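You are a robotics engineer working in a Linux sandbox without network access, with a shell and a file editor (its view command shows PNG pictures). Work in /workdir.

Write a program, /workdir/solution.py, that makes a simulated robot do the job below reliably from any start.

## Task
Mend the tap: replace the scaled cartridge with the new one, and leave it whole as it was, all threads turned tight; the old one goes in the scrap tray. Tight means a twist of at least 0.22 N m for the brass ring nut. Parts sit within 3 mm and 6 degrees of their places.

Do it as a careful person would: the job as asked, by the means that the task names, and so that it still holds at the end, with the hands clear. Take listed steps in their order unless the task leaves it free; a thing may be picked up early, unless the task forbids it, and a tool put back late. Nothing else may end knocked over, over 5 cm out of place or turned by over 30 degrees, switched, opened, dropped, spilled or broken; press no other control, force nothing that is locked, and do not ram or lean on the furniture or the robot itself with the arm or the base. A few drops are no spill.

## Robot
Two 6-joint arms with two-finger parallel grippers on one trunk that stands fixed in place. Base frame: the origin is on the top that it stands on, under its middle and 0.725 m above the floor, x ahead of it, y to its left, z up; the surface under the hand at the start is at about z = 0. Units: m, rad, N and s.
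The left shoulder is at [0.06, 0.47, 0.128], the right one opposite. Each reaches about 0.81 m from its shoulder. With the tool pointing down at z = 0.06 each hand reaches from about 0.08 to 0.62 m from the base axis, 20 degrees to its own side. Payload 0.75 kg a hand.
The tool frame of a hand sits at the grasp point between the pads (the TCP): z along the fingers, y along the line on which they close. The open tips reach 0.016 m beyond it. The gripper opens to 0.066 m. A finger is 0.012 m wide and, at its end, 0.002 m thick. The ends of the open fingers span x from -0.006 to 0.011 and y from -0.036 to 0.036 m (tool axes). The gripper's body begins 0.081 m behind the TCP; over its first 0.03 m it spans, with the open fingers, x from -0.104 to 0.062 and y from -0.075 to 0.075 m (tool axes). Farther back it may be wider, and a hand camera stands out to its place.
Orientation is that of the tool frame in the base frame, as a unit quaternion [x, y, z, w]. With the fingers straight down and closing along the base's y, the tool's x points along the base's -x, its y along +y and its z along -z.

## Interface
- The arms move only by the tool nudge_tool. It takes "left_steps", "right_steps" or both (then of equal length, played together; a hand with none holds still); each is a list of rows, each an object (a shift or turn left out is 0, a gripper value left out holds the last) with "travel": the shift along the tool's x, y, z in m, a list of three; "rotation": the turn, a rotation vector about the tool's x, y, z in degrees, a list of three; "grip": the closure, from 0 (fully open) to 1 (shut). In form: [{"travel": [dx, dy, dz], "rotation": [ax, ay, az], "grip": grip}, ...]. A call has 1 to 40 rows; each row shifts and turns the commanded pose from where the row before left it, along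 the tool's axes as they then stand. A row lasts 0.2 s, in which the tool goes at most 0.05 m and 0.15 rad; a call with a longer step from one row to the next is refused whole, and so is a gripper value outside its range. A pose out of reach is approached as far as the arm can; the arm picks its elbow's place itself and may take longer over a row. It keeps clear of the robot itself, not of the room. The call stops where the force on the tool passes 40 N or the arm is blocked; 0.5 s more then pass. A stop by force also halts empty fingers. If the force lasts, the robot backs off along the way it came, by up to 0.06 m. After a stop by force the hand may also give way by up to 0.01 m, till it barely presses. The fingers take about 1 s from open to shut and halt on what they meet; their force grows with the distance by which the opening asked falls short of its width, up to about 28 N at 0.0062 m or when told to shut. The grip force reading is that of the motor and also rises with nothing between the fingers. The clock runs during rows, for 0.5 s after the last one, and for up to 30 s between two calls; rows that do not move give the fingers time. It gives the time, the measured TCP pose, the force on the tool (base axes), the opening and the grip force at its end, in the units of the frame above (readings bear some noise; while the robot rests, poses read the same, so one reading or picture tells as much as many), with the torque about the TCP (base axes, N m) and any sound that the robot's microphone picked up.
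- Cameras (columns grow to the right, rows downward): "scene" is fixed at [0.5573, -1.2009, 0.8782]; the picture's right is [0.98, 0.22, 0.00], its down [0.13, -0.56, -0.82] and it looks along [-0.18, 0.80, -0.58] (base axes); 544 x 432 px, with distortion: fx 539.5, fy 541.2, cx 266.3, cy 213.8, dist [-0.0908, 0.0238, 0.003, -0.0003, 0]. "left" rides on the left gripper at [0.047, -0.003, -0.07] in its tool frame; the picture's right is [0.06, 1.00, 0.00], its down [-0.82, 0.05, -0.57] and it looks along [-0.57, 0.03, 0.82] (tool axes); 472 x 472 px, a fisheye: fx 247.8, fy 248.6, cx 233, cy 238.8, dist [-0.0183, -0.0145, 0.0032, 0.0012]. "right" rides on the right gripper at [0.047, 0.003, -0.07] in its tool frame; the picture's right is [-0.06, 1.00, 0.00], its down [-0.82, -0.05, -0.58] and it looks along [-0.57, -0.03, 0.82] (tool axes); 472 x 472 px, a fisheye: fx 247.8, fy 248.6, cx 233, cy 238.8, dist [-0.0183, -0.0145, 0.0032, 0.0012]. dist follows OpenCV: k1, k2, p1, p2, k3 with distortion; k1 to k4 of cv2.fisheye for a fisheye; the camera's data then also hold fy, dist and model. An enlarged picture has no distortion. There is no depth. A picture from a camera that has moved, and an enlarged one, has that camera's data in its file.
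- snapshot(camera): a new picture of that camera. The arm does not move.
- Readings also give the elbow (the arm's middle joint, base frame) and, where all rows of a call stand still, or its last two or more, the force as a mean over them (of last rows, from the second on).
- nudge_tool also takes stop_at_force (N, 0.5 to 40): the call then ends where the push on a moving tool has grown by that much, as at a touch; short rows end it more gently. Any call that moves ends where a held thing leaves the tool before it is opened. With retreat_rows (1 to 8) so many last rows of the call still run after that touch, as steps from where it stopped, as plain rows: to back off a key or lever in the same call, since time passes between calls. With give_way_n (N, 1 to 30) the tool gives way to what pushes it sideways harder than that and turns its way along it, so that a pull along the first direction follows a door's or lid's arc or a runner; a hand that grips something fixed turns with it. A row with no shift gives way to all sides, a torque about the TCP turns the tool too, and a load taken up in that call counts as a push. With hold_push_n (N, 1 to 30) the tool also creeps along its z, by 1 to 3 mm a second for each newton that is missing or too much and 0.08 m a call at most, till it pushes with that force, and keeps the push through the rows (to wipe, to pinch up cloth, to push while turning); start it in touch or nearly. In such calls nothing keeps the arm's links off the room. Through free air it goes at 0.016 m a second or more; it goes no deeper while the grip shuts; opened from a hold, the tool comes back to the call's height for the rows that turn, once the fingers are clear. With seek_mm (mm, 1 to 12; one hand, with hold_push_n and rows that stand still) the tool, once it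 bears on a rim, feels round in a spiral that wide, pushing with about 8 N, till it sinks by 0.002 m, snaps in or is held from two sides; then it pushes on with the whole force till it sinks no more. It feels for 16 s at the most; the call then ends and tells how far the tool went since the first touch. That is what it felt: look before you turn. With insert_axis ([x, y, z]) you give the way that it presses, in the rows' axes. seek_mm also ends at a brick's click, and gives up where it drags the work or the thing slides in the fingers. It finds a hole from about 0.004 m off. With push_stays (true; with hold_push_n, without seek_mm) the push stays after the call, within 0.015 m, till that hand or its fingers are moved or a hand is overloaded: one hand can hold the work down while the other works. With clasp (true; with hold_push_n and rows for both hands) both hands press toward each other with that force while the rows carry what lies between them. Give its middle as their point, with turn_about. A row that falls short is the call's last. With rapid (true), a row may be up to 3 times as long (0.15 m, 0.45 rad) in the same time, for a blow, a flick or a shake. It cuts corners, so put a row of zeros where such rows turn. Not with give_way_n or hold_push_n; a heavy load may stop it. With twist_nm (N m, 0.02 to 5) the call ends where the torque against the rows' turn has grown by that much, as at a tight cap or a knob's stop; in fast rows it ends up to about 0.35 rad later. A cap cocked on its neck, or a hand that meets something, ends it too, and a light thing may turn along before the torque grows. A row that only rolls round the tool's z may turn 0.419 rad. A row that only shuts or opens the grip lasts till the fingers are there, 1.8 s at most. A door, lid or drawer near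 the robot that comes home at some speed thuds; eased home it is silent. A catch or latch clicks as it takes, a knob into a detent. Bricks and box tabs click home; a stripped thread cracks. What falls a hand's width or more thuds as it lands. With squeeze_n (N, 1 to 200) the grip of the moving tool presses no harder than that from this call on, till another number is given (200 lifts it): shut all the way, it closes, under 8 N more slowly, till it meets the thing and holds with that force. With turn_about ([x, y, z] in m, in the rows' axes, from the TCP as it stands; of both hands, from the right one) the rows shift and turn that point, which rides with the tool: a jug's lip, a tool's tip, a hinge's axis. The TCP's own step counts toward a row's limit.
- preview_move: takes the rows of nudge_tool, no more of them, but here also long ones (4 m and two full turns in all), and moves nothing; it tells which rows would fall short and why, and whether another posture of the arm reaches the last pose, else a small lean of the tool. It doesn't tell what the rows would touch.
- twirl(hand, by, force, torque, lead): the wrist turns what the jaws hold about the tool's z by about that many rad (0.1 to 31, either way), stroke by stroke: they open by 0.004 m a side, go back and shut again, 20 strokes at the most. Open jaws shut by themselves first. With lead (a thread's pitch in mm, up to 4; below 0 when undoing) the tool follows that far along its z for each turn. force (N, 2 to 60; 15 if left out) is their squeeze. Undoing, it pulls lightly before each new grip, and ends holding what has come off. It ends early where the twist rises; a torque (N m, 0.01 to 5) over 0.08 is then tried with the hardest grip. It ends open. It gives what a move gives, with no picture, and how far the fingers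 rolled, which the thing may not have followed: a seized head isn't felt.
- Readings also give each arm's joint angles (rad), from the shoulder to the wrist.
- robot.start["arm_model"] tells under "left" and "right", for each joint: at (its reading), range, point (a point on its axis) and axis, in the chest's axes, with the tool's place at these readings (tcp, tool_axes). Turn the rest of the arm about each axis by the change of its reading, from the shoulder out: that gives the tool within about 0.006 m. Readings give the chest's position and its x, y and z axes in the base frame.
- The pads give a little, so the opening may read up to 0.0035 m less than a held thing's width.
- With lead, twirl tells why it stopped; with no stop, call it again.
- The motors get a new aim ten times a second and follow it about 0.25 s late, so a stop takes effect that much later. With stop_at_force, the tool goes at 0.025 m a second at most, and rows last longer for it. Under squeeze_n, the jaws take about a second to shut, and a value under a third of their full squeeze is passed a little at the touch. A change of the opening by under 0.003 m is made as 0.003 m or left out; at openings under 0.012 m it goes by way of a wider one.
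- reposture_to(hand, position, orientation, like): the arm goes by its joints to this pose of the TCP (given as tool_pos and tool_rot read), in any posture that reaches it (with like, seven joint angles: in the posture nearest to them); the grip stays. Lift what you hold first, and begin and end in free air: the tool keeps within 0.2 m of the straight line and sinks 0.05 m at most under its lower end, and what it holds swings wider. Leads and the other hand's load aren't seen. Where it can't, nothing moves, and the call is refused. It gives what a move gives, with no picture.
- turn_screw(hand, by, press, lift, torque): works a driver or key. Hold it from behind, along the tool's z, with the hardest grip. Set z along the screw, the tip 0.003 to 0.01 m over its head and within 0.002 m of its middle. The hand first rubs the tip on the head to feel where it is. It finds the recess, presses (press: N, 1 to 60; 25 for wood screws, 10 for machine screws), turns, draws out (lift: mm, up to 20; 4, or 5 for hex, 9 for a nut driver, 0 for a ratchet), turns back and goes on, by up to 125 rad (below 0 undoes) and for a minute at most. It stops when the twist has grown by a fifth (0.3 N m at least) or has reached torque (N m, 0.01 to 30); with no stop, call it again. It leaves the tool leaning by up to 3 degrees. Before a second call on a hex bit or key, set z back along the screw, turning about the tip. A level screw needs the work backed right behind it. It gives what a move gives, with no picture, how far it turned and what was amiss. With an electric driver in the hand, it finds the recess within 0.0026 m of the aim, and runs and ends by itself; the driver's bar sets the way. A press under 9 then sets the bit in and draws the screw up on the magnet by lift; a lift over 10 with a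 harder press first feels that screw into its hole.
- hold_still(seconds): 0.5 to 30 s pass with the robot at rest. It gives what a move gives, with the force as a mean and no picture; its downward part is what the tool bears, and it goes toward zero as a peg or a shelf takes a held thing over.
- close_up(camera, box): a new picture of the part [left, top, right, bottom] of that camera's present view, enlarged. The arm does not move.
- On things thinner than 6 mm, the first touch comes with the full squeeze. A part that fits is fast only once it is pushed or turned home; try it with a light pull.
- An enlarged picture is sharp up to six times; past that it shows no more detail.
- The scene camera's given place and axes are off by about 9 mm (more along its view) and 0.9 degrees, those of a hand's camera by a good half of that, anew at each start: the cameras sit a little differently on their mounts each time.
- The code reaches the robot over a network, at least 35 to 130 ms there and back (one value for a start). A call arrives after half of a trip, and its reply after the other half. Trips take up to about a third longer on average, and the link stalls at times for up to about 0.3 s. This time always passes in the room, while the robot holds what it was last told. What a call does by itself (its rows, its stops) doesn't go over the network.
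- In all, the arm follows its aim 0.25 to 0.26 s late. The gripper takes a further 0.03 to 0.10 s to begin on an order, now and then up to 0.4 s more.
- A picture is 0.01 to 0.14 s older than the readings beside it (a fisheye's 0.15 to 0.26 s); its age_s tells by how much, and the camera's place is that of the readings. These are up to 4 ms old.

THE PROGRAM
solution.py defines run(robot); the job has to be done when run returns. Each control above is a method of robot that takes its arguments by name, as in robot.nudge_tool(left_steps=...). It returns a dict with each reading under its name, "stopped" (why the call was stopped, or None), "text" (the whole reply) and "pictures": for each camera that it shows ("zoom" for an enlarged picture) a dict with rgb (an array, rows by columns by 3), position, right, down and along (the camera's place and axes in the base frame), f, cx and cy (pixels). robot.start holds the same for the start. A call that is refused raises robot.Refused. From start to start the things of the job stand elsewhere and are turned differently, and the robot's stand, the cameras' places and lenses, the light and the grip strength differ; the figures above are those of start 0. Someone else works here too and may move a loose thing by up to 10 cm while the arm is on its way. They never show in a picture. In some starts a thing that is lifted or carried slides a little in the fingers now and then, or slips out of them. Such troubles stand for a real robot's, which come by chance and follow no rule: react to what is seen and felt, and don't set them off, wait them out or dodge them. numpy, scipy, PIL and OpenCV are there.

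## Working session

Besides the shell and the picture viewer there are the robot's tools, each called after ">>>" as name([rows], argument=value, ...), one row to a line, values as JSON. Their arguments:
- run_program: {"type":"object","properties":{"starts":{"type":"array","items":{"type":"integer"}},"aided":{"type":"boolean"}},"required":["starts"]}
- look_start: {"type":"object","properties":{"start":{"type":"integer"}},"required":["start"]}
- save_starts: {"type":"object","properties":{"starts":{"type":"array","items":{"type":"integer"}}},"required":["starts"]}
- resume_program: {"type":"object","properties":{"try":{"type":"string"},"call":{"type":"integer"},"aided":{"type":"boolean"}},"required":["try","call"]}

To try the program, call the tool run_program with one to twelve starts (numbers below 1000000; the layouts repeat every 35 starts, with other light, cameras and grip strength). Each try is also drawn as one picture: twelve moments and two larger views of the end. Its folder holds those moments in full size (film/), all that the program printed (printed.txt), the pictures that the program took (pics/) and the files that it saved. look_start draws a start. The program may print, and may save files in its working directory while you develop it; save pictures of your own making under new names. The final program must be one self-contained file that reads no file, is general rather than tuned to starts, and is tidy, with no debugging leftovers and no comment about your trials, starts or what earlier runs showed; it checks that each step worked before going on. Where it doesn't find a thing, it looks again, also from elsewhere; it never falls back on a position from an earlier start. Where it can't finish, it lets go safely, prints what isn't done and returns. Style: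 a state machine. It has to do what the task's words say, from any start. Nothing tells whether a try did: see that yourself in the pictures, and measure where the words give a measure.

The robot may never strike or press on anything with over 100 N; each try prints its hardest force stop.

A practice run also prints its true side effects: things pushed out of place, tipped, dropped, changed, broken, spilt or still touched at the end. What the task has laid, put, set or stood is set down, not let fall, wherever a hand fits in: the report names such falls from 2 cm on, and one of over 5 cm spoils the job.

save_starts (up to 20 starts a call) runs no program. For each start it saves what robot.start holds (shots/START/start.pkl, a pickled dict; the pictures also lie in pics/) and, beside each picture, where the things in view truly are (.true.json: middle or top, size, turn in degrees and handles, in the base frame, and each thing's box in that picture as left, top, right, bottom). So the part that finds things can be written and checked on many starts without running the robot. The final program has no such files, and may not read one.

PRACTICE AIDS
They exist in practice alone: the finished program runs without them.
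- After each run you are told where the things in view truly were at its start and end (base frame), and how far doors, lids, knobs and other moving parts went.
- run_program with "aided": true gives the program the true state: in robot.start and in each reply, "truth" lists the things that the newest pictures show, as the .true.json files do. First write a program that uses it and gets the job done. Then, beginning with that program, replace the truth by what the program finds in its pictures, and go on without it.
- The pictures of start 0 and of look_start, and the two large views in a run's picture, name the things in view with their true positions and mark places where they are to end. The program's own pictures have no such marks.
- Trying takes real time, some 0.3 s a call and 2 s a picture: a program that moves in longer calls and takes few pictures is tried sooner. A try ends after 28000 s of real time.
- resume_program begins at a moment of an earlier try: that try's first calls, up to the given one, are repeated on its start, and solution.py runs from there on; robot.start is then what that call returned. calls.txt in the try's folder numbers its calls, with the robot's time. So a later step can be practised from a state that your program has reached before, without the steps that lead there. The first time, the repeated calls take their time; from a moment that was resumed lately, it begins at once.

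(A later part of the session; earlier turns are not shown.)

```bash
cd /workdir && cat src/p1_base.py src/p2_arm.py
```

```text
"""Mend a mixer tap: swap its scaled cartridge for the new one.

The right hand does the work, guided by its own camera. The blue plate under the tap is the
landmark: it gives the work frame (origin on the tap's axis, z up from the table, the spout
toward -x) and, seen from several sides, the errors of the arm's joints and camera mount.
"""
from collections import Counter
from contextlib import suppress
from dataclasses import dataclass
from itertools import cycle, islice

import cv2
import numpy as np
from numpy.linalg import inv, norm
from scipy.ndimage import gaussian_filter1d
from scipy.spatial import cKDTree
from scipy.spatial.transform import Rotation

JOINTS = [0, 1, 3, 4, 5, 6]                       # the readings that belong to real joints
STIFFNESS = np.array([43, 265, 227, 78, 37, 10])  # of the joints, N m per rad
REACH = 0.585                                     # from the shoulder to the wrist, with a margin
ROLL = 2.9                                        # the wrist's roll to either side, with a margin
PAD = np.array([0.0025, 0.0, 0.008])              # where the pads hold best, in the tool frame
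TIP = np.array([0.003, 0.0, 0.0155])              # the ends of the fingers, in the tool frame
OPEN = 0.066                                      # the widest opening of the fingers
DRAG = 3.0                                        # what friction adds to the upward force on the way down
TOUCH = 4.0                                       # the force, beyond friction, that counts as a touch
ORIGIN = np.zeros(3)
UP = np.array([0.0, 0.0, 1.0])

BOARD = 0.012                                     # height of the board's top
TRAVEL = 0.205                                    # height at which the hand and its load clear the tap
PLATE_HALF = np.array([0.06, 0.07, 0.01435])
PLATE_MIDDLE = np.array([0.0, 0.0, 0.02765])
DOTS = np.array([[-0.008, -0.005, 0.024], [-0.008, 0.005, 0.024]])   # blue and red, on the lever
TRAY_HALF = np.array([0.05, 0.065])
TRAY_FLOOR = 0.016
NUT_HOME = 0.099                                  # height of the nut's foot when it is tight
PITCH = 0.0015
STROKE = np.radians(300)                          # a whole number of the nut's flats
TIGHT = 0.22                                      # the least twist that counts as tight, N m
ATTEMPTS = 6                                      # at each step of the job
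LOOKOUTS = [(0.9, 0.34), (0.4, 0.28), (1.2, 0.38), (0.7, 0.24), (-0.1, 0.28)]   # bearing and distance from the shoulder
CALIBRATION_VIEWS = [                             # the wrist's roll, the tool's place and its lean
    (0.0, [0, 0, 0.25], (0, 0)), (0.0, [-0.04, 0.07, 0.22], (-0.25, 0)), (0.0, [-0.04, -0.07, 0.22], (0.25, 0)),
    (0.0, [0.06, 0, 0.22], (0, 0.3)), (0.0, [-0.07, 0, 0.22], (0, -0.2)),
    *[(roll, [0, 0, 0.195], (0, 0)) for roll in (0.0, 1.2, 2.4, -1.2, -2.4)]]


class Trouble(Exception):
    """A step did not work."""


# ---------------------------------------------------------------- geometry

def pose(rotation=np.eye(3), place=ORIGIN):
    matrix = np.eye(4)
    matrix[:3, :3], matrix[:3, 3] = rotation, place
    return matrix


def apply(frame, points):
    return np.asarray(points) @ frame[:3, :3].T + frame[:3, 3]


def unit(vectors):
    return vectors / np.maximum(norm(vectors, axis=-1, keepdims=True), 1e-12)


def about(vector):
    return Rotation.from_rotvec(vector).as_matrix()


def rotvec(rotation):
    return Rotation.from_matrix(rotation).as_rotvec()


def tidy(rotation):
    return Rotation.from_matrix(rotation).as_matrix()


def turned(yaw):
    return about([0.0, 0.0, yaw])


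def motion(six):
    """The frame given by a shift and a rotation vector."""
    return pose(about(six[3:]), six[:3])


def heading(vector):
    return np.arctan2(vector[1], vector[0])


def wrap(angle):
    return (angle + np.pi) % (2 * np.pi) - np.pi


def down(yaw, lean=0.0):
    """The tool pointing down, its camera looking toward the yaw, its fingers leaning that way too."""
    return turned(yaw) @ about([0.0, -lean, 0.0]) @ np.diag([-1.0, 1.0, -1.0])


def yaw_of(frame):
    """The yaw of an upright part, or of the tool as down() takes it."""
    return wrap(heading(frame[:, 1]) - np.pi / 2)


def raised(frame, rise):
    return pose(place=rise * UP) @ frame


def at_height(frame, height):
    return raised(frame, height - frame[2, 3])


def tilt(frame):
    return np.arccos(np.clip(frame[2, 2], -1.0, 1.0))


def behind(solids, eye, points):
    """Which points upright cylinders about the z axis hide from the eye."""
    way = points - eye
    hidden = np.zeros(points.shape[:-1], bool)
    nearest = -(way[..., :2] @ eye[:2]) / np.maximum((way[..., :2] ** 2).sum(-1), 1e-12)
    for radius, bottom, top in solids:
        ends = np.clip([(z - eye[2]) / (way[..., 2] + 1e-12) for z in (bottom, top)], 0, 1)
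        share = np.clip(nearest, ends.min(0), ends.max(0))
        hidden |= (ends.min(0) < ends.max(0)) & (norm(eye[:2] + share[..., None] * way[..., :2], axis=-1) < radius)
    return hidden


def solve(residuals, start, scale, spread, rounds=3):
    """Robust least squares; spread is how far from zero each unknown is expected to lie."""
    x = np.array(start, float)
    for _ in range(rounds):
        r = residuals(x)
        slopes = np.transpose([(residuals(x + 1e-6 * e) - r) / 1e-6 for e in np.eye(len(x))])
        weights = 1 / (1 + (r / scale) ** 2) ** 2 / scale ** 2
        curvature = slopes.T @ (slopes * weights[:, None]) + np.diag(1 / np.square(spread))
        x -= np.linalg.solve(curvature, slopes.T @ (weights * r) + x / np.square(spread))
    return x


# ---------------------------------------------------------------- pictures

class View:
    """A picture of the hand camera, plain (a fisheye's) or enlarged, with the poses of camera and hand."""

    def __init__(self, picture, arm):
        self.rgb = picture["rgb"].astype(np.float32)
        self.focal = np.array([picture["f"], picture.get("fy", picture["f"])])
        self.centre = np.array([picture["cx"], picture["cy"]])
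        self.bend = picture["dist"] if picture.get("model") == "fisheye" else None
        self.q, self.gap, self.tool = arm.q, arm.gap, arm.tool()
        self.pose = self.tool @ arm.mount
        self.part, self.grasp = arm.part, arm.grasp

    def scale(self, point):
        """Pixels to the metre at this point."""
        return self.focal[0] / norm(point - self.pose[:3, 3])

    def stretch(self, angle):
        return 1 + sum(k * angle ** (2 * i + 2) for i, k in enumerate(self.bend))

    def project(self, points, camera=None):
        points = apply(inv(self.pose if camera is None else camera), points)
        if self.bend is None:
            flat = points[..., :2] / np.maximum(points[..., 2:], 1e-4)
        else:
            angle = np.arctan2(norm(points[..., :2], axis=-1, keepdims=True), points[..., 2:])
            flat = unit(points[..., :2]) * angle * self.stretch(angle)
        return flat * self.focal + self.centre

    def rays(self, pixels):
        flat = (np.asarray(pixels, float) - self.centre) / self.focal
        if self.bend is None:
            local = unit(np.concatenate([flat, np.ones_like(flat[..., :1])], -1))
        else:
            angle = radius = norm(flat, axis=-1, keepdims=True)
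            for _ in range(8):
                angle = radius / self.stretch(angle)
            local = np.concatenate([unit(flat) * np.sin(angle), np.cos(angle)], -1)
        return local @ self.pose[:3, :3].T

    def inside(self, pixels, margin=4):
        size = np.array(self.rgb.shape[1::-1])
        within = ((pixels > margin) & (pixels < size - 1 - margin)).all(-1)
        if self.bend is not None:
            within &= norm((pixels - self.centre) / self.focal, axis=-1) < 0.98
        return within

    def shows(self, points):
        """Which points lie in the picture and are not hidden by the fingers."""
        shown = self.inside(self.project(points))
        eye = apply(inv(self.tool), self.pose[:3, 3])
        way = apply(inv(self.tool), points) - eye
        for back in (-0.001, 0.001, 0.004, 0.008, 0.013, 0.019, 0.026, 0.034, 0.043, 0.053, 0.064, 0.076):
            share = (TIP[2] - back - eye[2]) / np.maximum(way[..., 2], 1e-6)
            ahead = eye[0] + share * way[..., 0] - TIP[0]
            aside = np.abs(eye[1] + share * way[..., 1]) - self.gap / 2
            shown &= ((share > 1) | (np.abs(ahead) > 0.007 + 0.33 * back)
                      | (aside < -0.0015) | (aside > 0.004 + 0.3 * back))
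        return shown

    def shows_beyond(self, points):
        """The same, for points that the part in the hand may hide as well."""
        if self.part is None:
            return self.shows(points)
        local = inv(self.tool @ self.grasp)
        solids = [(radius + 0.004, bottom - 0.004, top) for radius, bottom, top in self.part.solids]
        return self.shows(points) & ~behind(solids, apply(local, self.pose[:3, 3]), apply(local, points))

    def sample(self, pixels, image=None):
        columns, rows = np.moveaxis(pixels.astype(np.float32), -1, 0)
        image = self.rgb if image is None else image
        return cv2.remap(image, columns, rows, cv2.INTER_LINEAR, borderMode=cv2.BORDER_REPLICATE)

    def normals(self, points, outward, along):
        """The pixels of points on edges, and the edges' outward normals in the picture."""
        pixels = self.project(points)
        normals = unit(self.project(points + 1e-4 * along) - pixels)[:, ::-1] * [1, -1]
        away = ((self.project(points + 1e-4 * outward) - pixels) * normals).sum(1)
        return pixels, normals * np.where(away < 0, -1, 1)[:, None]

    def profiles(self, pixels, normals, reach):
        """The colours across edges: offsets in pixels, and a row of colours for each edge point."""
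        offsets = np.arange(-reach, reach + 0.1, 0.5)
        lines = pixels[:, None] + offsets[:, None] * normals[:, None]
        sideways = (normals[:, ::-1] * [1, -1])[:, None]
        return offsets, sum(self.sample(lines + k * sideways) for k in (-1, 0, 1)) / 3


class Map:
    """What a view shows on a square piece of a plane, which is the xy plane of a frame."""

    def __init__(self, view, frame, half, cell):
        steps = np.arange(-round(half / cell), round(half / cell) + 1) * cell
        self.cell = cell
        self.points = apply(frame, np.dstack([*np.meshgrid(steps, steps), np.zeros((len(steps),) * 2)]))
        self.rgb = view.sample(view.project(self.points))
        self.seen = view.shows_beyond(self.points)


def peaks(offsets, values):
    """Where along the offsets each row of values is highest."""
    best, rows = np.clip(values.argmax(1), 1, len(offsets) - 2), np.arange(len(values))
    before, top, after = (values[rows, best + k] for k in (-1, 0, 1))
    between = np.clip(0.5 * (before - after) / np.minimum(before - 2 * top + after, -1e-9), -1, 1)
    return offsets[best] + between * (offsets[1] - offsets[0])


def summits(values, count, apart):
    """The cells of the highest peaks of a map that lie some cells apart."""
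    values, found = values.astype(np.float32), []
    for _ in range(count):
        cell = np.unravel_index(values.argmax(), values.shape)
        found.append(cell)
        cv2.circle(values, (int(cell[1]), int(cell[0])), int(apart), -1e9, -1)
    return found


def blur(values, cells):
    return cv2.GaussianBlur(values.astype(np.float32), (0, 0), cells)


def ratio(rgb, top, bottom):
    return np.log((rgb[..., top] + 8) / (rgb[..., bottom] + 8))


def blueness(rgb):
    return ratio(rgb, 2, 0)


def redness(rgb):
    return ratio(rgb, 0, 1)


# ---------------------------------------------------------------- arm

class Chain:
    """Kinematics of one arm, as its motors tell them."""

    def __init__(self, model, chest):
        self.zero = np.array(model["at"])[JOINTS]
        self.points = np.array(model["point"])[JOINTS] + chest
        self.axes = unit(np.array(model["axis"])[JOINTS])
        self.home = pose(tidy(np.transpose(model["tool_axes"])), model["tcp"] + chest)

    def forward(self, q):
        """The tool's pose at these joint angles, and its Jacobian."""
        link, axes, points = np.eye(4), [], []
        turns = Rotation.from_rotvec(self.axes * (q - self.zero)[:, None]).as_matrix()
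        for turn, point, axis in zip(turns, self.points, self.axes):
            axes.append(link[:3, :3] @ axis)
            points.append(apply(link, point))
            link = link @ pose(turn, point - turn @ point)
        tool = link @ self.home
        return tool, np.c_[np.cross(axes, tool[:3, 3] - points), axes].T

    def inverse(self, goal, q):
        """The joint angles, near q, that put the tool at the goal."""
        for _ in range(40):
            tool, jacobian = self.forward(q)
            error = np.r_[goal[:3, 3] - tool[:3, 3], rotvec(goal[:3, :3] @ tool[:3, :3].T)]
            if np.abs(error).max() < 1e-6:
                return q
            step = np.linalg.solve(jacobian.T @ jacobian + 1e-8 * np.eye(6), jacobian.T @ error)
            q = q + step * min(1.0, 0.4 / np.abs(step).max())
        raise Trouble("a pose is out of reach")


class Arm:
    """One arm with its hand camera. Its poses are the readings, corrected by what calibration found."""

    def __init__(self, robot, side):
        start = robot.start
        self.robot, self.side = robot, side
        self.chain = Chain(start["arm_model"][side], np.round(start["chest position"], 3))
        self.shoulder = self.chain.points[1]
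        self.wrist = apply(inv(self.chain.home), self.chain.points[4])
        self.told_mount = inv(self.chain.home) @ told_pose(start["pictures"][side])
        self.correct(np.zeros(12))
        self.part = None                 # what the fingers hold
        self.grasp = None                # its pose in the tool frame
        self.snapped = False             # whether a part was heard to snap in
        self.strain = 0.0                # the upward force whose bending of the arm is being offset
        self.waist_stuck = False
        self.read(start)
        self.lens = View(start["pictures"][side], self)

    # --- the model

    def correct(self, errors):
        """Take on errors of the base's height, of the joints after the waist and of the camera's mount."""
        self.lift, self.offsets = errors[0], np.r_[0.0, errors[1:6]]
        self.mount = motion(errors[6:]) @ self.told_mount

    def read(self, reply):
        q = np.array(reply[self.side + "_joint angles"])[JOINTS]
        tool, jacobian = self.chain.forward(q)
        rounding, levers = reply[self.side + "_tool_pos"] - tool[:3, 3], jacobian[:3]
        self.q = q + levers.T @ np.linalg.solve(levers @ levers.T + 0.01 * np.eye(3), rounding)
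        self.borne = reply.get(self.side + "_mean force", reply[self.side + "_ft_force"])[2]
        self.twist = reply[self.side + "_ft_torque"][2]
        self.gap = reply[self.side + "_finger_gap"]
        self.stopped = reply["stopped"]
        self.snapped |= "snap" in str(reply.get("heard"))

    def tool(self, q=None):
        return raised(self.chain.forward((self.q if q is None else q) + self.offsets)[0], self.lift)

    def height(self):
        return self.tool()[2, 3]

    def bearing(self, place):
        """The tool's yaw over this place with the wrist in the middle of its roll."""
        return heading(place[:2] - self.shoulder[:2])

    def roll(self, goal):
        return wrap(self.bearing(goal[:, 3]) - yaw_of(goal))

    def joints(self, goal, near=None):
        if near is None:
            near = np.array([self.bearing(goal[:, 3]), 0.3, 1.4, 0.0, 1.4, self.roll(goal)])
        return self.chain.inverse(raised(goal, -self.lift), near + self.offsets) - self.offsets

    def bending(self, newtons):
        """How an upward force bends the joints, and how that shifts and turns the tool."""
        jacobian = self.chain.forward(self.q)[1]
        angles = newtons * jacobian[2] / STIFFNESS
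        return angles, jacobian[:3] @ angles, jacobian[3:] @ angles

    def reaches(self, goal):
        return norm(apply(goal, self.wrist) - self.shoulder) < REACH

    def within_reach(self, goal):
        """The goal, drawn level toward the shoulder as far as is needed to reach it."""
        for _ in range(100):
            if self.reaches(goal):
                break
            goal = pose(place=turned(self.bearing(goal[:, 3])) @ [-0.004, 0, 0]) @ goal
        return goal

    # --- pictures

    def view(self, picture):
        self.q = self.chain.inverse(told_pose(picture) @ inv(self.told_mount), self.q)
        return View(picture, self)

    def snapshot(self):
        return self.view(self.robot.snapshot(camera=self.side)["pictures"][self.side])

    def close_up(self, middle, half):
        """An enlarged view of a box with these half sides."""
        corners = middle + np.multiply(half, [[x, y, z] for x in (-1, 1) for y in (-1, 1) for z in (-1, 1)])
        pixels = self.lens.project(corners, self.tool() @ self.mount)
        size = np.array(self.lens.rgb.shape[1::-1])
        low = np.clip(pixels.min(0), 50, size - 90)
        high = np.clip(pixels.max(0), low + 40, size - 50)
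        box = [int(edge) for edge in (*low, *high)]
        return self.view(self.robot.close_up(camera=self.side, box=box)["pictures"]["zoom"])

    # --- moves; the joints are soft, so each one shifts the command by what the measured pose lacks

    def nudge(self, rows, **options):
        for first in range(0, len(rows), 40):
            self.read(self.robot.nudge_tool(**{self.side + "_steps": rows[first:first + 40]}, **options))
            if self.stopped:
                return

    def open_to(self, gap):
        self.nudge([{"grip": float(np.clip(1 - gap / OPEN, 0, 1))}])

    def follow(self, path):
        rows, before = [], self.chain.forward(self.q)[0]
        for q in path:
            after = self.chain.forward(q)[0]
            step, before = inv(before) @ after, after
            rows.append(row(step[:3, 3], rotvec(step[:3, :3])))
        self.nudge(rows + [row()] * 2)
        self.strain = 0.0

    def move(self, goal, step=0.025):
        """Take the tool in a straight line to the goal. It comes to rest some millimetres off."""
        last, here = self.joints(goal), self.tool()
        way = goal[:3, 3] - here[:3, 3]
        turn = np.abs(last - self.q)[[0, 5]].sum() + norm(goal[:3, 2] - here[:3, 2])
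        count = int(max(norm(way) / step, turn / 0.12)) + 1
        path = []
        for share in np.arange(1, count + 1) / count:
            q = self.q + share * (last - self.q)
            path.append(self.joints(pose(self.tool(q)[:3, :3], here[:3, 3] + share * way), q))
        self.follow(path)
        if self.stopped:
            raise Trouble(self.stopped)

    def travel(self, goal):
        """Go to the goal, or as near as the arm reaches, high enough on the way to clear everything."""
        here, goal = self.tool(), self.within_reach(goal)
        if norm(goal[:2, 3] - here[:2, 3]) > 0.03 or norm(goal[:3, :3] - here[:3, :3]) > 0.3:
            if here[2, 3] < TRAVEL - 0.02:
                self.move(self.within_reach(at_height(here, TRAVEL + 0.01)))
            if goal[2, 3] < TRAVEL:
                self.move(self.within_reach(at_height(goal, TRAVEL)))
        self.move(goal)

    def miss(self, goal, tip):
        """How far, along the level, a point of the tool frame is from where the goal would put it."""
        return (apply(goal, tip) - apply(self.tool(), tip)) * [1, 1, 0]

    def steer(self, goal, rise, tip=PAD, gain=0.6):
        """One short step up or down that also brings the tip nearer to its vertical at the goal.

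        A push or pull bends the arm sideways too, which would jam a part in its seat; that is offset."""
        here, miss, waist = self.tool(), self.miss(goal, tip), self.q[0]
        across = turned(self.bearing(here[:, 3]))[:, 1]
        if self.waist_stuck and abs(miss @ across) > 0.0004:
            miss += 0.0007 * np.sign(miss @ across) * across
        shift = np.clip(gain * miss, -0.004, 0.004) + rise * UP
        lean = rotvec(here[:3, :3].T @ goal[:3, :3])
        lean = np.clip(gain * (lean - np.clip(lean, -0.004, 0.004)), -0.02, 0.02)
        strain = self.borne - np.clip(self.borne, -2 * DRAG, 2 * DRAG)
        _, bent, tipped = self.bending(strain - self.strain)
        shift = (shift - bent * [1, 1, 0]) @ here[:3, :3] - np.cross(lean, tip)
        self.nudge([row(shift, lean - tipped @ here[:3, :3])] + [row()] * 3)
        self.strain = 0.0 if self.stopped else strain
        self.waist_stuck = abs(self.q[0] - waist) < 0.0005

    def descend(self, goal, tip=PAD, limit=TOUCH, fine=0.002, coarse=0.008, gain=0.6):
        """Come down to the goal in ever shorter steps. False if something bears the tool before that."""
        for _ in range(60):
            left = self.height() - goal[2, 3]
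            if left < 0.4 * fine:
                return True
            self.steer(goal, -np.clip(left / 3, fine, coarse), tip, gain)
            if self.borne > DRAG + limit or self.stopped:
                break
        return False

    def trim(self, goal, tip=PAD, within=0.001):
        """Steer sideways until the tip is on its vertical, without letting the arm sink."""
        for _ in range(8):
            if norm(self.miss(goal, tip)) < within:
                return
            self.steer(goal, np.clip(0.5 * (goal[2, 3] - self.height()), 0.0, 0.002), tip)

    def pull(self, rise, limit):
        """Draw the tool straight up by this much. False if it is held back."""
        goal = raised(self.tool(), rise)
        for _ in range(40):
            if self.height() > goal[2, 3]:
                return True
            self.steer(goal, 0.003, gain=0.4)
            if self.borne < -limit or self.stopped:
                break
        return False

    def push_more(self, newtons):
        """Wind the joints up so that the tool presses straight down this much harder."""
        self.follow([self.q - self.bending(newtons)[0]])

    def ease(self):
        """Take the push or pull off the tool."""
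        for _ in range(12):
            if not -3 * DRAG < self.borne < DRAG + 2:
                self.steer(self.tool(), np.clip((self.borne - DRAG) / 3000, -0.004, 0.004), gain=0.0)

    def seek(self):
        """Let a part that bears on a rim feel its way in."""
        self.nudge([row()] * 10, hold_push_n=8, seek_mm=4, insert_axis=(-self.tool()[2, :3]).tolist())

    def spin(self, angle, step, pitch=0.0, **options):
        """Roll the tool about its own axis, following a thread of this pitch."""
        count = int(abs(angle) / step) + 1
        self.nudge([row(pitch * angle / count / (2 * np.pi) * UP, angle / count * UP)] * count, **options)

    def mean_twist(self):
        readings = [self.twist]
        for _ in range(3):
            self.read(self.robot.hold_still(seconds=0.5))
            readings.append(self.twist)
        return np.mean(readings)


def row(travel=ORIGIN, rotation=ORIGIN):
    return {"travel": travel.tolist(), "rotation": np.degrees(rotation).tolist()}


def told_pose(picture):
    return pose(tidy(np.c_[picture["right"], picture["down"], picture["along"]]), picture["position"])
```

```bash
cd /workdir && cat src/p3_parts.py src/p4_scene.py
```

```text
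# ---------------------------------------------------------------- the parts and their outlines

@dataclass(eq=False)
class Part:
    """A round part. Its frame lies in the middle of its foot, z up; the lever's handle is toward -x."""
    name: str
    solids: tuple        # cylinders that hide what is behind them: radius, bottom, top
    rings: tuple         # round edges: radius, height, fillet
    width: float         # the opening of the fingers that hold it
    hold: float          # the height on it at which the pads take it
    seat: float          # the height of its foot in the tap
    rim: float           # the height of its foot where it may first catch on the way in
    push: float          # the force with which it is lowered into its place
    tints: tuple         # between these lies its blueness, taken from that of the board

    @property
    def radius(self):
        return self.solids[0][0]

    @property
    def height(self):
        return self.solids[-1][2]


CARTRIDGE = dict(solids=((0.0175, 0.0, 0.035), (0.011, 0.035, 0.042), (0.0058, 0.042, 0.063)),
                 rings=((0.0173, 0.0, 0), (0.0174, 0.035, 0), (0.0112, 0.036, 0), (0.0056, 0.0627, 0)),
                 width=0.0107, hold=0.0555, seat=0.074, rim=0.107, push=14)
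OLD = Part("scaled cartridge", tints=(-1.3, -0.2), **CARTRIDGE)
NEW = Part("new cartridge", tints=(0.6, 9), **CARTRIDGE)
NUT = Part("brass ring nut", ((0.0245, 0.0, 0.014),), ((0.024, 0.0, 0), (0.0243, 0.0137, 0), (0.0114, 0.0135, 0)),
           width=0.048, hold=0.011, seat=0.1035, rim=0.108, push=5, tints=(-9, -0.9))
DOME = Part("chrome dome", ((0.028, 0.0, 0.016), (0.022, 0.016, 0.023)),
            ((0.028, 0.0, 0), (0.028, 0.0235, 0.0072), (0.012, 0.0235, 0)),
            width=0.0542, hold=0.0105, seat=0.097, rim=0.114, push=6, tints=(-0.5, 0.4))
LEVER = Part("tap lever", ((0.021, 0.0, 0.024),), ((0.021, 0.024, 0.002), (0.0192, 0.024, 0)),
             width=0.0412, hold=0.012, seat=0.121, rim=0.137, push=6, tints=(-0.5, 0.4))
HANDLE = np.array([[-0.022, -0.009, 0.022], [-0.075, -0.009, 0.022], [-0.075, 0.009, 0.022], [-0.022, 0.009, 0.022]])


def circle(radius, spacing=0.0015):
    """Outward and tangent directions round a level circle."""
    angles = np.linspace(0, 2 * np.pi, int(2 * np.pi * radius / spacing) + 12, endpoint=False)
    outward = np.c_[np.cos(angles), np.sin(angles), 0 * angles]
    return outward, np.cross(UP, outward)


def segment(first, last, outward, spacing=0.0015):
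    """Points along a straight edge, with their outward and tangent directions."""
    points = np.linspace(first, last, int(norm(last - first) / spacing) + 3)[1:-1]
    return points, np.broadcast_to(outward, points.shape), np.broadcast_to(unit(last - first), points.shape)


def outline(part, view, frame):
    """The part's edges that the view can show: points, outward and tangent directions, in the part's frame."""
    eye, edges = apply(inv(frame), view.pose[:3, 3]), []
    for radius, height, fillet in part.rings:
        outward, along = circle(radius)
        points = (radius - fillet) * outward + (height - fillet) * UP
        if fillet:
            side = unit(np.cross(points - eye, along))
            side *= np.sign(side[:, 2:])
            rounded = (side * outward).sum(1) > 0
            points, outward, along = (points + fillet * side)[rounded], side[rounded], along[rounded]
        edges.append((points, outward, along))
    for radius, bottom, top in part.solids[:1 if part is DOME else None]:
        if norm(eye[:2]) > radius:
            for sign in (-1, 1):
                side = turned(heading(eye) + sign * np.arccos(radius / norm(eye[:2])))[:, 0]
                edges.append(segment(radius * side + bottom * UP, radius * side + top * UP, side))
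    if part is LEVER:
        outward, along = circle(0.003)
        edges += [(dot + 0.003 * outward, outward, along) for dot in DOTS]
    points, outward, along = (np.vstack(column) for column in zip(*edges))
    cores = [(radius - 0.0007, bottom + 0.0005, top - 0.002) for radius, bottom, top in part.solids]
    shown = ~behind(cores, eye, points) & view.shows(apply(frame, points))
    return points[shown], outward[shown], along[shown]


def in_picture(view, frame, points, outward, along):
    return view.normals(apply(frame, points), outward @ frame[:3, :3].T, along @ frame[:3, :3].T)


def likeliest(part, view, frames, grain):
    """Of these poses, about a grain apart, the one that lays the part's outline on the most edges."""
    middle = frames[len(frames) // 2]
    points, outward, along = outline(part, view, middle)
    if len(points) < 20:
        return middle
    normals = in_picture(view, middle, points, outward, along)[1]
    soft = max(0.45 * grain * view.scale(middle[:3, 3]), 1.0)
    shades = blur(np.log(view.rgb + 30), soft)
    pixels = view.project(np.array([apply(frame, points) for frame in frames]))
    steps = view.sample(pixels + soft * normals, shades) - view.sample(pixels - soft * normals, shades)
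    return frames[np.tanh(norm(steps, axis=-1) / 0.2).mean(1).argmax()]


def refine(part, view, frame, axes, spread):
    """Pull the part's pose onto the edges near its outline. It may move in the given axes by about the spread.

    Gives the pose and the share of the outline that then lies on an edge."""
    scale, share = view.scale(frame[:3, 3]), 0.0
    for reach in (0.002, 0.0012, 0.0008):
        points, outward, along = outline(part, view, frame)
        if len(points) < 20:
            return frame, 0.0
        pixels, normals = in_picture(view, frame, points, outward, along)
        span = max(reach * scale, 2.0)
        offsets, colours = view.profiles(pixels, normals, round(span) + 4)
        steps = norm(gaussian_filter1d(np.log(colours + 30), 2.0, axis=1, order=1, mode="nearest"), axis=-1)
        crests = (steps > np.roll(steps, 1, 1)) & (steps >= np.roll(steps, -1, 1)) & (np.abs(offsets) <= span)
        merit = crests * (steps > 0.012) * np.tanh(steps / 0.08) * (1.5 - (offsets / span) ** 2)
        found = merit.max(1) > 0
        marks, normals = (pixels + offsets[merit.argmax(1), None] * normals)[found], normals[found]
        local = apply(inv(axes) @ frame, points[found])

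        def misses(x):
            return ((view.project(apply(axes @ motion(x), local)) - marks) * normals).sum(1) / scale

        x = solve(misses, np.zeros(6), 0.6 * reach, spread)
        frame = axes @ motion(x) @ inv(axes) @ frame
        share = (np.abs(misses(x)) < 0.0005).sum() / len(points)
    return frame, share


def surface(solids):
    return np.vstack([radius * circle(radius, 0.02)[0] + z * UP for radius, *ends in solids for z in ends])


def bulk(part):
    """Points that mark out the room that the part takes."""
    return np.vstack([surface(part.solids)] + [HANDLE, (HANDLE[:-1] + HANDLE[1:]) / 2] * (part is LEVER))


def clearance(tool, gap, points):
    """About how far the nearest of these points is from the fingers and the gripper's body."""
    x, y, z = apply(inv(tool), points).T
    back = TIP[2] - z
    fingers = np.max([np.abs(x - TIP[0]) - 0.008 - 0.33 * back, np.abs(y) - gap / 2 - 0.003 - 0.35 * back, -back], 0)
    body = np.max([x - 0.065, -0.105 - x, np.abs(y) - 0.075, z + 0.07], 0)
    return np.minimum(fingers, body).min()


# ---------------------------------------------------------------- the plate and the lever's dots

def tap_hides(eye, points):
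    """Which points (tap frame) the whole tap may hide from the eye."""
    hidden = behind(((0.031, 0.045, 0.12), (0.023, 0.12, 0.146)), eye, points)
    for x in np.arange(-0.035, -0.12, -0.013):
        bars = [(0.013, 0.06, 0.092)] + [(0.013, 0.138, 0.146)] * int(x > -0.08)
        hidden |= behind(bars, eye - [x, 0, 0], points - [x, 0, 0])
    return hidden


def plate_outline(view, tap, fillet=0.003):
    """The plate's silhouette that the view can show: points, outward and tangent directions, in the tap frame."""
    eye, half, edges = apply(inv(tap), view.pose[:3, 3]), PLATE_HALF - fillet, []
    for axis, along in enumerate(np.eye(3)):
        others = [(axis + 1) % 3, (axis + 2) % 3]
        for signs in ((-1, -1), (-1, 1), (1, -1), (1, 1)):
            if (signs * (eye - PLATE_MIDDLE)[others] > PLATE_HALF[others]).sum() == 1:
                corner = np.zeros(3)
                corner[others] = signs
                middle = PLATE_MIDDLE + corner * half
                side = unit(np.cross(middle - eye, along))
                side *= np.sign(side @ corner)
                middle += fillet * side
                edges.append(segment(middle - along * half, middle + along * half, side, 0.003))
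    points, outward, along = (np.vstack(column) for column in zip(*edges))
    shown = view.shows_beyond(apply(tap, points)) & ~tap_hides(eye, points)
    return points[shown], outward[shown], along[shown]


def plate_marks(view, tap, reach):
    """Where the view shows the plate's outline: its points (tap frame), their pixels and normals."""
    points, outward, along = plate_outline(view, tap)
    pixels, normals = in_picture(view, tap, points, outward, along)
    if not len(points):
        return points, pixels, normals
    offsets, colours = view.profiles(pixels, normals, reach + 3)
    fall = -gaussian_filter1d(blueness(colours), 2.5, axis=1, order=1, mode="nearest")
    pixels += peaks(offsets, fall * (np.abs(offsets) <= reach))[:, None] * normals
    offsets, colours = view.profiles(pixels, normals, 7)
    inner, outer = colours[:, offsets <= -3].mean(1), colours[:, offsets >= 3].mean(1)
    tint = colours[..., 2] * np.exp(-blueness(outer))[:, None] - colours[..., 0]
    fall = -gaussian_filter1d(tint, 2.0, axis=1, order=1, mode="nearest")
    pixels += peaks(offsets, fall * (np.abs(offsets) <= 2.5))[:, None] * normals
    good = (blueness(inner) > np.maximum(blueness(outer) + 0.15, 0.08)) & (outer[:, 1] > 0.3 * inner[:, 1])
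    good &= view.inside(pixels, 6)
    return points[good], pixels[good], normals[good]


def on_each_side(points):
    """How many of these points of the plate's outline lie on its sides that face along x, and along y."""
    return (np.abs(points[:, :2]) > PLATE_HALF[:2] - 0.003).sum(0)


def mark_misses(view, tap, marks, camera=None):
    points, pixels, normals = marks
    return ((view.project(apply(tap, points), camera) - pixels) * normals).sum(1)


def fit_plate(view, tap, reaches, spread):
    """Pull the tap's pose onto the plate in one view. Gives it with the marks that it fits."""
    for reach in reaches:
        marks = plate_marks(view, tap, reach)
        change = solve(lambda x: mark_misses(view, tap @ motion(x), marks), np.zeros(6), max(reach / 3, 0.7), spread)
        tap = tap @ motion(change)
    close = np.abs(mark_misses(view, tap, marks)) < 1
    return tap, [column[close] for column in marks]


def centre_on_plate(view, tap):
    """Shift a rough pose of the tap onto the blue patch nearby."""
    top = Map(view, raised(tap, 0.04), 0.2, 0.002)
    blue = blur(blueness(top.rgb), 1.0)
    patch = np.clip((blue - np.median(blue[top.seen]) - 0.1) / 0.2, 0, 1) * top.seen
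    steps = np.abs(np.arange(-45, 46) * top.cell)
    shape = np.where((steps < PLATE_HALF[0]) & (steps[:, None] < PLATE_HALF[1]), 1.0, -2.0)
    cell, = summits(cv2.filter2D(patch, -1, shape, borderType=cv2.BORDER_CONSTANT), 1, 1)
    return pose(tap[:3, :3], top.points[cell] * [1, 1, 0])


def blue_patches(view, place, within):
    """Middles of patches near a place that are of the plate's size and bluer than what lies round them."""
    top = Map(view, pose(place=[*view.tool[:2, 3], 0.04]), 0.4, 0.005)
    blue = blur(blueness(top.rgb), 1.0)
    raw = np.clip(blue * 100 + 128, 0, 255).astype(np.uint8)
    ground = cv2.morphologyEx(raw, cv2.MORPH_OPEN, cv2.getStructuringElement(cv2.MORPH_ELLIPSE, (13, 13)))
    patch = np.clip((blue - np.percentile(ground[top.seen] / 100 - 1.28, 90) - 0.1) / 0.2, 0, 1) * top.seen
    size = blur(patch * (norm(top.points[..., :2] - place[:2], axis=-1) < within + 0.03), 9)
    return [top.points[cell] for cell in summits(size, 2, 30) if size[cell] > 0.1]


def find_dots(view, place, half):
    """The pose of a lever that stands upright near this place, by its blue and its red dot; or None."""
    top = Map(view, pose(place=place + LEVER.height * UP), half, 0.0007)
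    blue, red = ((blur(tint, 2) - blur(tint, 7)) * top.seen for tint in (blueness(top.rgb), redness(top.rgb)))
    pairs = [(min(blue[b], red[r]), top.points[b], top.points[r])
             for b in summits(blue, 8, 8) for r in summits(red, 8, 8)
             if abs(norm(top.points[b] - top.points[r]) - 0.01) < 0.0015]
    strength, blue_dot, red_dot = max(pairs, key=lambda pair: pair[0], default=(0, None, None))
    if strength < 0.15:
        return None
    rotation = turned(heading(red_dot - blue_dot) - np.pi / 2)
    return pose(rotation, (blue_dot + red_dot) / 2 - rotation @ DOTS.mean(0))


def dot_middles(view, lever):
    """The middles of the blue and the red dot, for a lever whose pose is roughly known."""
    middles = []
    for dot, tint in zip(DOTS, ([-1, 0, 1], [1, -1, 0])):
        top = Map(view, lever @ pose(place=dot), 0.0065, 0.0002)
        strength = top.rgb @ tint
        strength -= np.median(strength)
        weights = np.clip(strength / max(strength.max(), 1), 0.3, 0.7) - 0.3 + 1e-9
        middles.append(np.average(top.points.reshape(-1, 3), 0, weights.ravel()))
    return np.array(middles)


def dot_marks(view, tap):
    """Marks, as plate_marks gives them, for the dots of the lever on the tap."""
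    pixels = view.project(dot_middles(view, tap @ pose(place=LEVER.seat * UP)))
    return np.repeat(DOTS + LEVER.seat * UP, 8, 0), np.repeat(pixels, 8, 0), np.tile(np.eye(2), (8, 1))


def along_dots(view, lever):
    """The lever's pose, turned about its axis to agree with its dots."""
    blue, red = apply(inv(lever), dot_middles(view, lever))
    return lever @ pose(turned(heading(red - blue) - np.pi / 2))


# ---------------------------------------------------------------- the scene

class Scene:
    """What the hand camera has found out about the tap and the things round it."""

    def __init__(self, arm):
        self.arm = arm
        self.lookouts = cycle(LOOKOUTS)
        self.tap = None
        self.tray = None
        self.fitted = {LEVER, DOME, NUT, OLD}
        self.loose = {}           # the pose of each part that lies about, as last seen
        self.unseen = set()       # the parts that have to be looked for
        self.grey = None          # the board's colour
        self.spots = None         # points of the board, and the free room round each
        self.room = None

    # --- the tap

    def find_tap(self):
        """Look down from one place after another for a blue plate, and from over it for the lever's dots."""
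        arm = self.arm
        for bearing, distance in islice(self.lookouts, len(LOOKOUTS)):
            place = arm.shoulder * [1, 1, 0] + turned(bearing) @ [distance, 0, 0.32]
            arm.travel(pose(down(bearing, -0.25), place))
            for patch in blue_patches(arm.snapshot(), arm.shoulder, REACH):
                arm.travel(pose(down(arm.bearing(patch)), [*patch[:2], place[2]]))
                for middle in blue_patches(arm.snapshot(), patch, 0.1):
                    foot = np.r_[middle[:2], LEVER.seat]
                    lever = find_dots(arm.close_up(foot + LEVER.height * UP, [0.06, 0.06, 0]), foot, 0.06)
                    if lever is not None:
                        self.tap = at_height(lever, 0.0)
                        return
        raise Trouble("the tap was not found")

    def over_tap(self, roll, place, lean=(0, 0)):
        """A pose of the tool, given in axes on the tap that point away from the shoulder."""
        axes = pose(turned(self.arm.bearing(self.tap[:, 3])), self.tap[:3, 3])
        return axes @ pose(about([*lean, 0]) @ down(-roll), place)

    def calibrate(self):
        """Fit the tap's pose and the arm's errors to views of the plate and the dots from all sides."""
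        arm, free, views, marks = self.arm, [0.01] * 3 + [0.04] * 3, [], []
        for roll, place, lean in CALIBRATION_VIEWS:
            arm.move(arm.within_reach(self.over_tap(roll, place, lean)))
            view = arm.close_up(apply(self.tap, [0, 0, 0.06]), [0.08, 0.08, 0.04])
            tap, found = fit_plate(view, centre_on_plate(view, self.tap), (25, 15, 8, 4, 3), free)
            if not views and len(found[0]) > 60:
                self.tap = pose(turned(yaw_of(tap)), apply(tap, [0, 0, 0.08]) * [1, 1, 0])
            views.append(view)
            marks.append(found)
        rough, x = self.tap, np.zeros(15)
        spread = [0.02, 0.02, 0.05] + [0.005] + [0.01, 0.01, 0.05, 0.05, 0.03] + [0.005] * 6

        def misses(x):
            self.tap = rough @ pose(turned(x[2]), [x[0], x[1], 0])
            arm.correct(x[3:])
            return np.concatenate([mark_misses(view, self.tap, found, arm.tool(view.q) @ arm.mount)
                                   for view, found in zip(views, marks)])

        for scales in ((50, 15, 5, 2), (2, 1), (2, 1)):
            for scale in scales:
                x = solve(misses, x, scale, spread, 2)
            agreed = np.split(np.abs(misses(x)) < 1.5, np.cumsum([len(found[0]) for found in marks])[:-1])
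            for k, view in enumerate(views):
                view.tool = arm.tool(view.q)
                view.pose = view.tool @ arm.mount
                tap, found = fit_plate(view, self.tap, (8, 3), free)
                marks[k] = [np.vstack(pair) for pair in zip(found, dot_marks(view, tap))]
        if min(map(np.sum, agreed)) < 45 or (np.abs(x / spread)[3:] > 3.5).any():
            arm.correct(np.zeros(12))
            raise Trouble("the views of the plate do not agree")

    def fit_tap(self, guess, reaches):
        """Take the tap's pose from a close view of its plate. False if the plate is not near the guess."""
        view = self.arm.close_up(apply(guess, PLATE_MIDDLE), [0.085, 0.085, 0.015])
        tap, marks = fit_plate(view, guess, reaches, [0.003, 0.003, 1e-6, 1e-6, 1e-6, 0.03])
        found, shown = on_each_side(marks[0]), on_each_side(plate_outline(view, tap)[0])
        if found.sum() < 25 or (found < 0.4 * shown - 4).any():
            return False
        self.tap = pose(turned(yaw_of(tap)), tap[:3, 3] * [1, 1, 0])
        return True

    def check_tap(self):
        """The tap stands loose: follow its small shifts, from above it."""
        if not self.fit_tap(self.tap, (12, 6, 3)):
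            raise Trouble("the tap is not where it was")

    def follow_tap(self):
        """Find the tap again, wherever it has been moved."""
        for view in self.views_from(self.tap[:3, 3], (0.0, 1.2, 2.4, -1.2, -2.4)):
            for turn in (0.0, 0.25, -0.25, 0.5, -0.5):
                if self.fit_tap(centre_on_plate(view, self.tap @ pose(turned(turn))), (25, 15, 8, 4, 3)):
                    return
        raise Trouble("the tap was not found again")

    # --- the parts

    def looks_like(self, part, view, frame):
        """Whether the colours at this pose are the part's."""
        if part is LEVER:
            blue, red = view.sample(view.project(apply(frame, DOTS))[None])[0]
            return blueness(blue) - blueness(self.grey) > 0.2 and redness(red) - redness(self.grey) > 0.2
        radius, _, top = part.solids[0]
        points = apply(frame, 0.85 * radius * circle(radius)[0] + top * UP)
        points = points[view.shows(points)]
        if len(points) < 10:
            return False
        tint = np.median(blueness(view.sample(view.project(points)[None]))) - blueness(self.grey)
        return part.tints[0] < tint < part.tints[1]

    def locate(self, part, guess, reach=0.012):
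        """The pose of a part that stands upright within this reach of the guess, or None."""
        size = (0.05 if part is LEVER else part.radius) + reach
        view = self.arm.close_up(apply(guess, part.height / 2 * UP), [size, size, part.height / 2])
        if part is LEVER:
            guess, reach = find_dots(view, guess[:3, 3], reach + 0.02), 0.001
            if guess is None:
                return None
        grain = max(reach / 14, 0.001)
        steps = np.arange(-reach, reach + grain / 2, grain)
        frame = likeliest(part, view, [pose(place=[x, y, 0]) @ guess for x in steps for y in steps], grain)
        frame, share = refine(part, view, frame, frame, [0.003, 0.003, 0.0002, 1e-4, 1e-4, 0.05])
        if share < 0.5 or not self.looks_like(part, view, frame):
            return None
        return along_dots(view, frame) if part is LEVER else frame

    def on_tap(self, part):
        """The pose of the part if it is seen in its place on the tap, else None."""
        for roll in (0.0, 1.2, -1.2):
            self.arm.travel(self.over_tap(roll, [0, 0, part.seat + part.height + 0.05]))
            self.check_tap()
            frame = self.locate(part, raised(self.tap, part.seat), 0.003)
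            if frame is not None:
                return frame
        return None

    def in_hand(self):
        """The pose of the held part in the tool frame, seen anew, or None. It may have slid or swung."""
        part, tool = self.arm.part, self.arm.tool()
        guess, pads = tool @ self.arm.grasp, tool @ pose(place=PAD)
        view = self.arm.close_up(apply(guess, part.height / 2 * UP), [0.04, 0.04, part.height / 2])
        spread = [0.002, 0.0005, 0.001, 0.003, 0.02, 0.03 if part is LEVER else 0.003]
        best, most = refine(part, view, guess, pads, spread)
        for grain in (0.0015, 0.003):
            steps = np.arange(-4, 5) * grain
            frames = [pads @ motion([x, 0, z, 0, swing / 0.03, 0]) @ inv(pads) @ guess
                      for x in steps for z in steps for swing in steps]
            frame, share = refine(part, view, likeliest(part, view, frames, grain), pads, spread)
            if share > most + 0.05:
                best, most = frame, share
        if most < 0.5:
            return None
        return inv(tool) @ (along_dots(view, best) if part is LEVER else best)

    def views_from(self, place, rolls=(-2.4, -1.2, 0.0, 1.2, 2.4)):
        """Wide views to all sides from over a place, one after the other."""
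        for roll in rolls:
            self.arm.travel(pose(down(self.arm.bearing(place) - roll), [*place[:2], 0.25]))
            yield self.arm.snapshot()

    def views_all_over(self, *first):
        """Wide views from the given places, then from over the tap and from either side of it."""
        shoulder, tap = self.arm.shoulder, self.tap[:3, 3]
        for place in (*first, *(shoulder + turned(turn) @ (tap - shoulder) for turn in (0.0, 0.45, -0.45))):
            yield from self.views_from(place, (0.0, 1.2, 2.4, -1.2, -2.4))

    def sightings(self, part, view):
        """Places where the view shows a small thing of about the part's colour."""
        top = Map(view, raised(self.tap, BOARD + part.solids[0][2] * 0.7), 0.5, 0.003)
        ground = cv2.medianBlur(top.rgb.astype(np.uint8), 35).astype(np.float32)
        odd = norm(np.log((top.rgb + 20) / (ground + 20)), axis=-1)
        tint = blueness(top.rgb) - blueness(self.grey)
        odd = np.clip(odd / 0.3 - 0.5, 0, 1) * (tint > part.tints[0]) * (tint < part.tints[1])
        odd *= top.seen & ~tap_hides(apply(inv(self.tap), view.pose[:3, 3]), apply(inv(self.tap), top.points))
        size = blur(odd, 4) - blur(odd, 14)
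        return [top.points[cell] * [1, 1, 0] + BOARD * UP for cell in summits(size, 4, 12) if size[cell] > 0.2]

    def spot_part(self, part, view):
        """Look closely at each sighting of the part in the present view. True if one of them is the part."""
        for place in self.sightings(part, view):
            frame = self.locate(part, pose(place=place), 0.035 if part is LEVER else 0.02)
            if frame is not None:
                self.loose[part] = frame
                return True
        return False

    def search(self, part):
        """Find a part that is not where it was thought to be: round there first, then all over."""
        self.unseen.add(part)
        last = [self.loose.pop(part)[:3, 3]] if part in self.loose else []
        if all(norm(place[:2] - self.tap[:2, 3]) < 0.05 for place in last) and self.on_tap(part) is not None:
            self.fitted.add(part)
        elif not any(self.spot_part(part, view) for view in self.views_all_over(*last)):
            raise Trouble(f"the {part.name} was not found")
        self.unseen.remove(part)

    # --- the tray and the board

    def spot_tray(self, view):
        """Take the tray's pose from the view if that shows enough of it."""
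        top = Map(view, raised(self.tap, 0.033), 0.6, 0.004)
        red = (redness(top.rgb) - redness(self.grey) > 0.65) & top.seen
        red = cv2.morphologyEx(red.astype(np.uint8), cv2.MORPH_OPEN, np.ones((3, 3)))
        count, labels = cv2.connectedComponents(cv2.dilate(red, np.ones((9, 9))))
        for label in range(1, count):
            points = top.points[(labels == label) & (red > 0)]
            middle, sides, angle = cv2.minAreaRect(points[:, :2].astype(np.float32))
            if np.abs(np.sort(sides) - 2 * TRAY_HALF).max() < 0.022 and len(points) * top.cell ** 2 > 0.008:
                yaw = np.radians(angle + 90 * (sides[0] > sides[1]))
                self.tray = pose(turned(yaw), [*middle, TRAY_FLOOR])
                return True
        return False

    def find_tray(self):
        if not any(self.spot_tray(view) for view in self.views_all_over()):
            raise Trouble("the scrap tray was not found")

    def in_tray(self, frame):
        """Whether the tray's red lies all round a cartridge that stands under the hand."""
        view, ring = self.arm.snapshot(), 0.022 * circle(0.022)[0]
        points = apply(frame, ring[~behind(((0.02, 0.0, 0.063),), apply(inv(frame), view.pose[:3, 3]), ring)])
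        red = redness(view.sample(view.project(points)[None])[0]) - redness(self.grey) > 0.5
        return red.sum() > max(0.8 * view.shows(points).sum(), 10)

    def survey(self):
        """Find the tray, the new cartridge and the free parts of the board."""
        view = self.arm.snapshot()
        ring = apply(self.tap, 0.105 * circle(0.105)[0] + BOARD * UP)
        self.grey = np.median(view.sample(view.project(ring[view.shows(ring)])[None])[0], axis=0)
        bare = taken = 0
        for view in self.views_from(self.tap[:3, 3]):
            top = Map(view, raised(self.tap, BOARD), 0.45, 0.004)
            shade = np.log((blur(top.rgb, 0.7) + 8) / (self.grey + 8))
            grey = (np.ptp(shade, axis=-1) < 0.2) & (np.abs(shade[..., 1]) < 0.6)
            bare, taken = bare + (top.seen & grey), taken + (top.seen & ~grey)
            if self.tray is None:
                self.spot_tray(view)
            if NEW not in self.loose:
                self.spot_part(NEW, view)
        room = cv2.distanceTransform((bare > taken).astype(np.uint8), cv2.DIST_L2, 5) * top.cell
        labels = cv2.connectedComponents((room > 0.01).astype(np.uint8))[1]
        beside_tap = (norm(top.points - self.tap[:3, 3], axis=-1) < 0.13) & (room > 0.02)
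        board = np.isin(labels, labels[beside_tap])
        self.spots, self.room = top.points[board], room[board]
        if not board.any():
            raise Trouble("no free place was seen on the board")

    def obstacles(self, but=None):
        """Points on the tap and on the things that lie about."""
        spout = [[x, y, z] for x in np.arange(-0.125, 0, 0.01) for y in (-0.01, 0.01) for z in (0.065, 0.09)]
        plate = [[x, y, 0.042] for x in np.linspace(-0.06, 0.06, 13) for y in np.linspace(-0.07, 0.07, 15)]
        column = surface(((0.028, 0.06, 0.08), (0.028, 0.1, 0.12), (0.006, 0.13, 0.137)))
        clouds = [apply(self.tap, np.vstack([spout, plate, column]))]
        if self.tray is not None:
            steps = np.linspace(-1, 1, 14)
            rim = [(*(TRAY_HALF * (x, y)), 0.021) for x in steps for y in steps if max(abs(x), abs(y)) == 1]
            clouds.append(apply(self.tray, rim))
        for part, frame in self.loose.items():
            if part is not but:
                clouds.append(apply(frame, bulk(part)))
        return np.vstack(clouds)

    def avoid(self, place):
        self.room[norm(self.spots - place, axis=1) < 0.04] = 0.0

    def free_spot(self):
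        """A place to stand a part: well on the board, clear of all else, and handy for the arm."""
        clear = cKDTree(self.obstacles()[:, :2]).query(self.spots[:, :2])[0]
        from_tap = norm(self.spots[:, :2] - self.tap[:2, 3], axis=1)
        from_shoulder = norm(self.spots[:, :2] - self.arm.shoulder[:2], axis=1)
        lacks = (3 * np.maximum(0.055 - self.room, 0) + 2 * np.maximum(0.08 - clear, 0) + np.maximum(0.16 - from_tap, 0)
                 + np.maximum(np.abs(from_shoulder - 0.35) - 0.12, 0))
        return self.spots[np.argmin(10 * lacks + from_tap + 0.3 * from_shoulder)]
```

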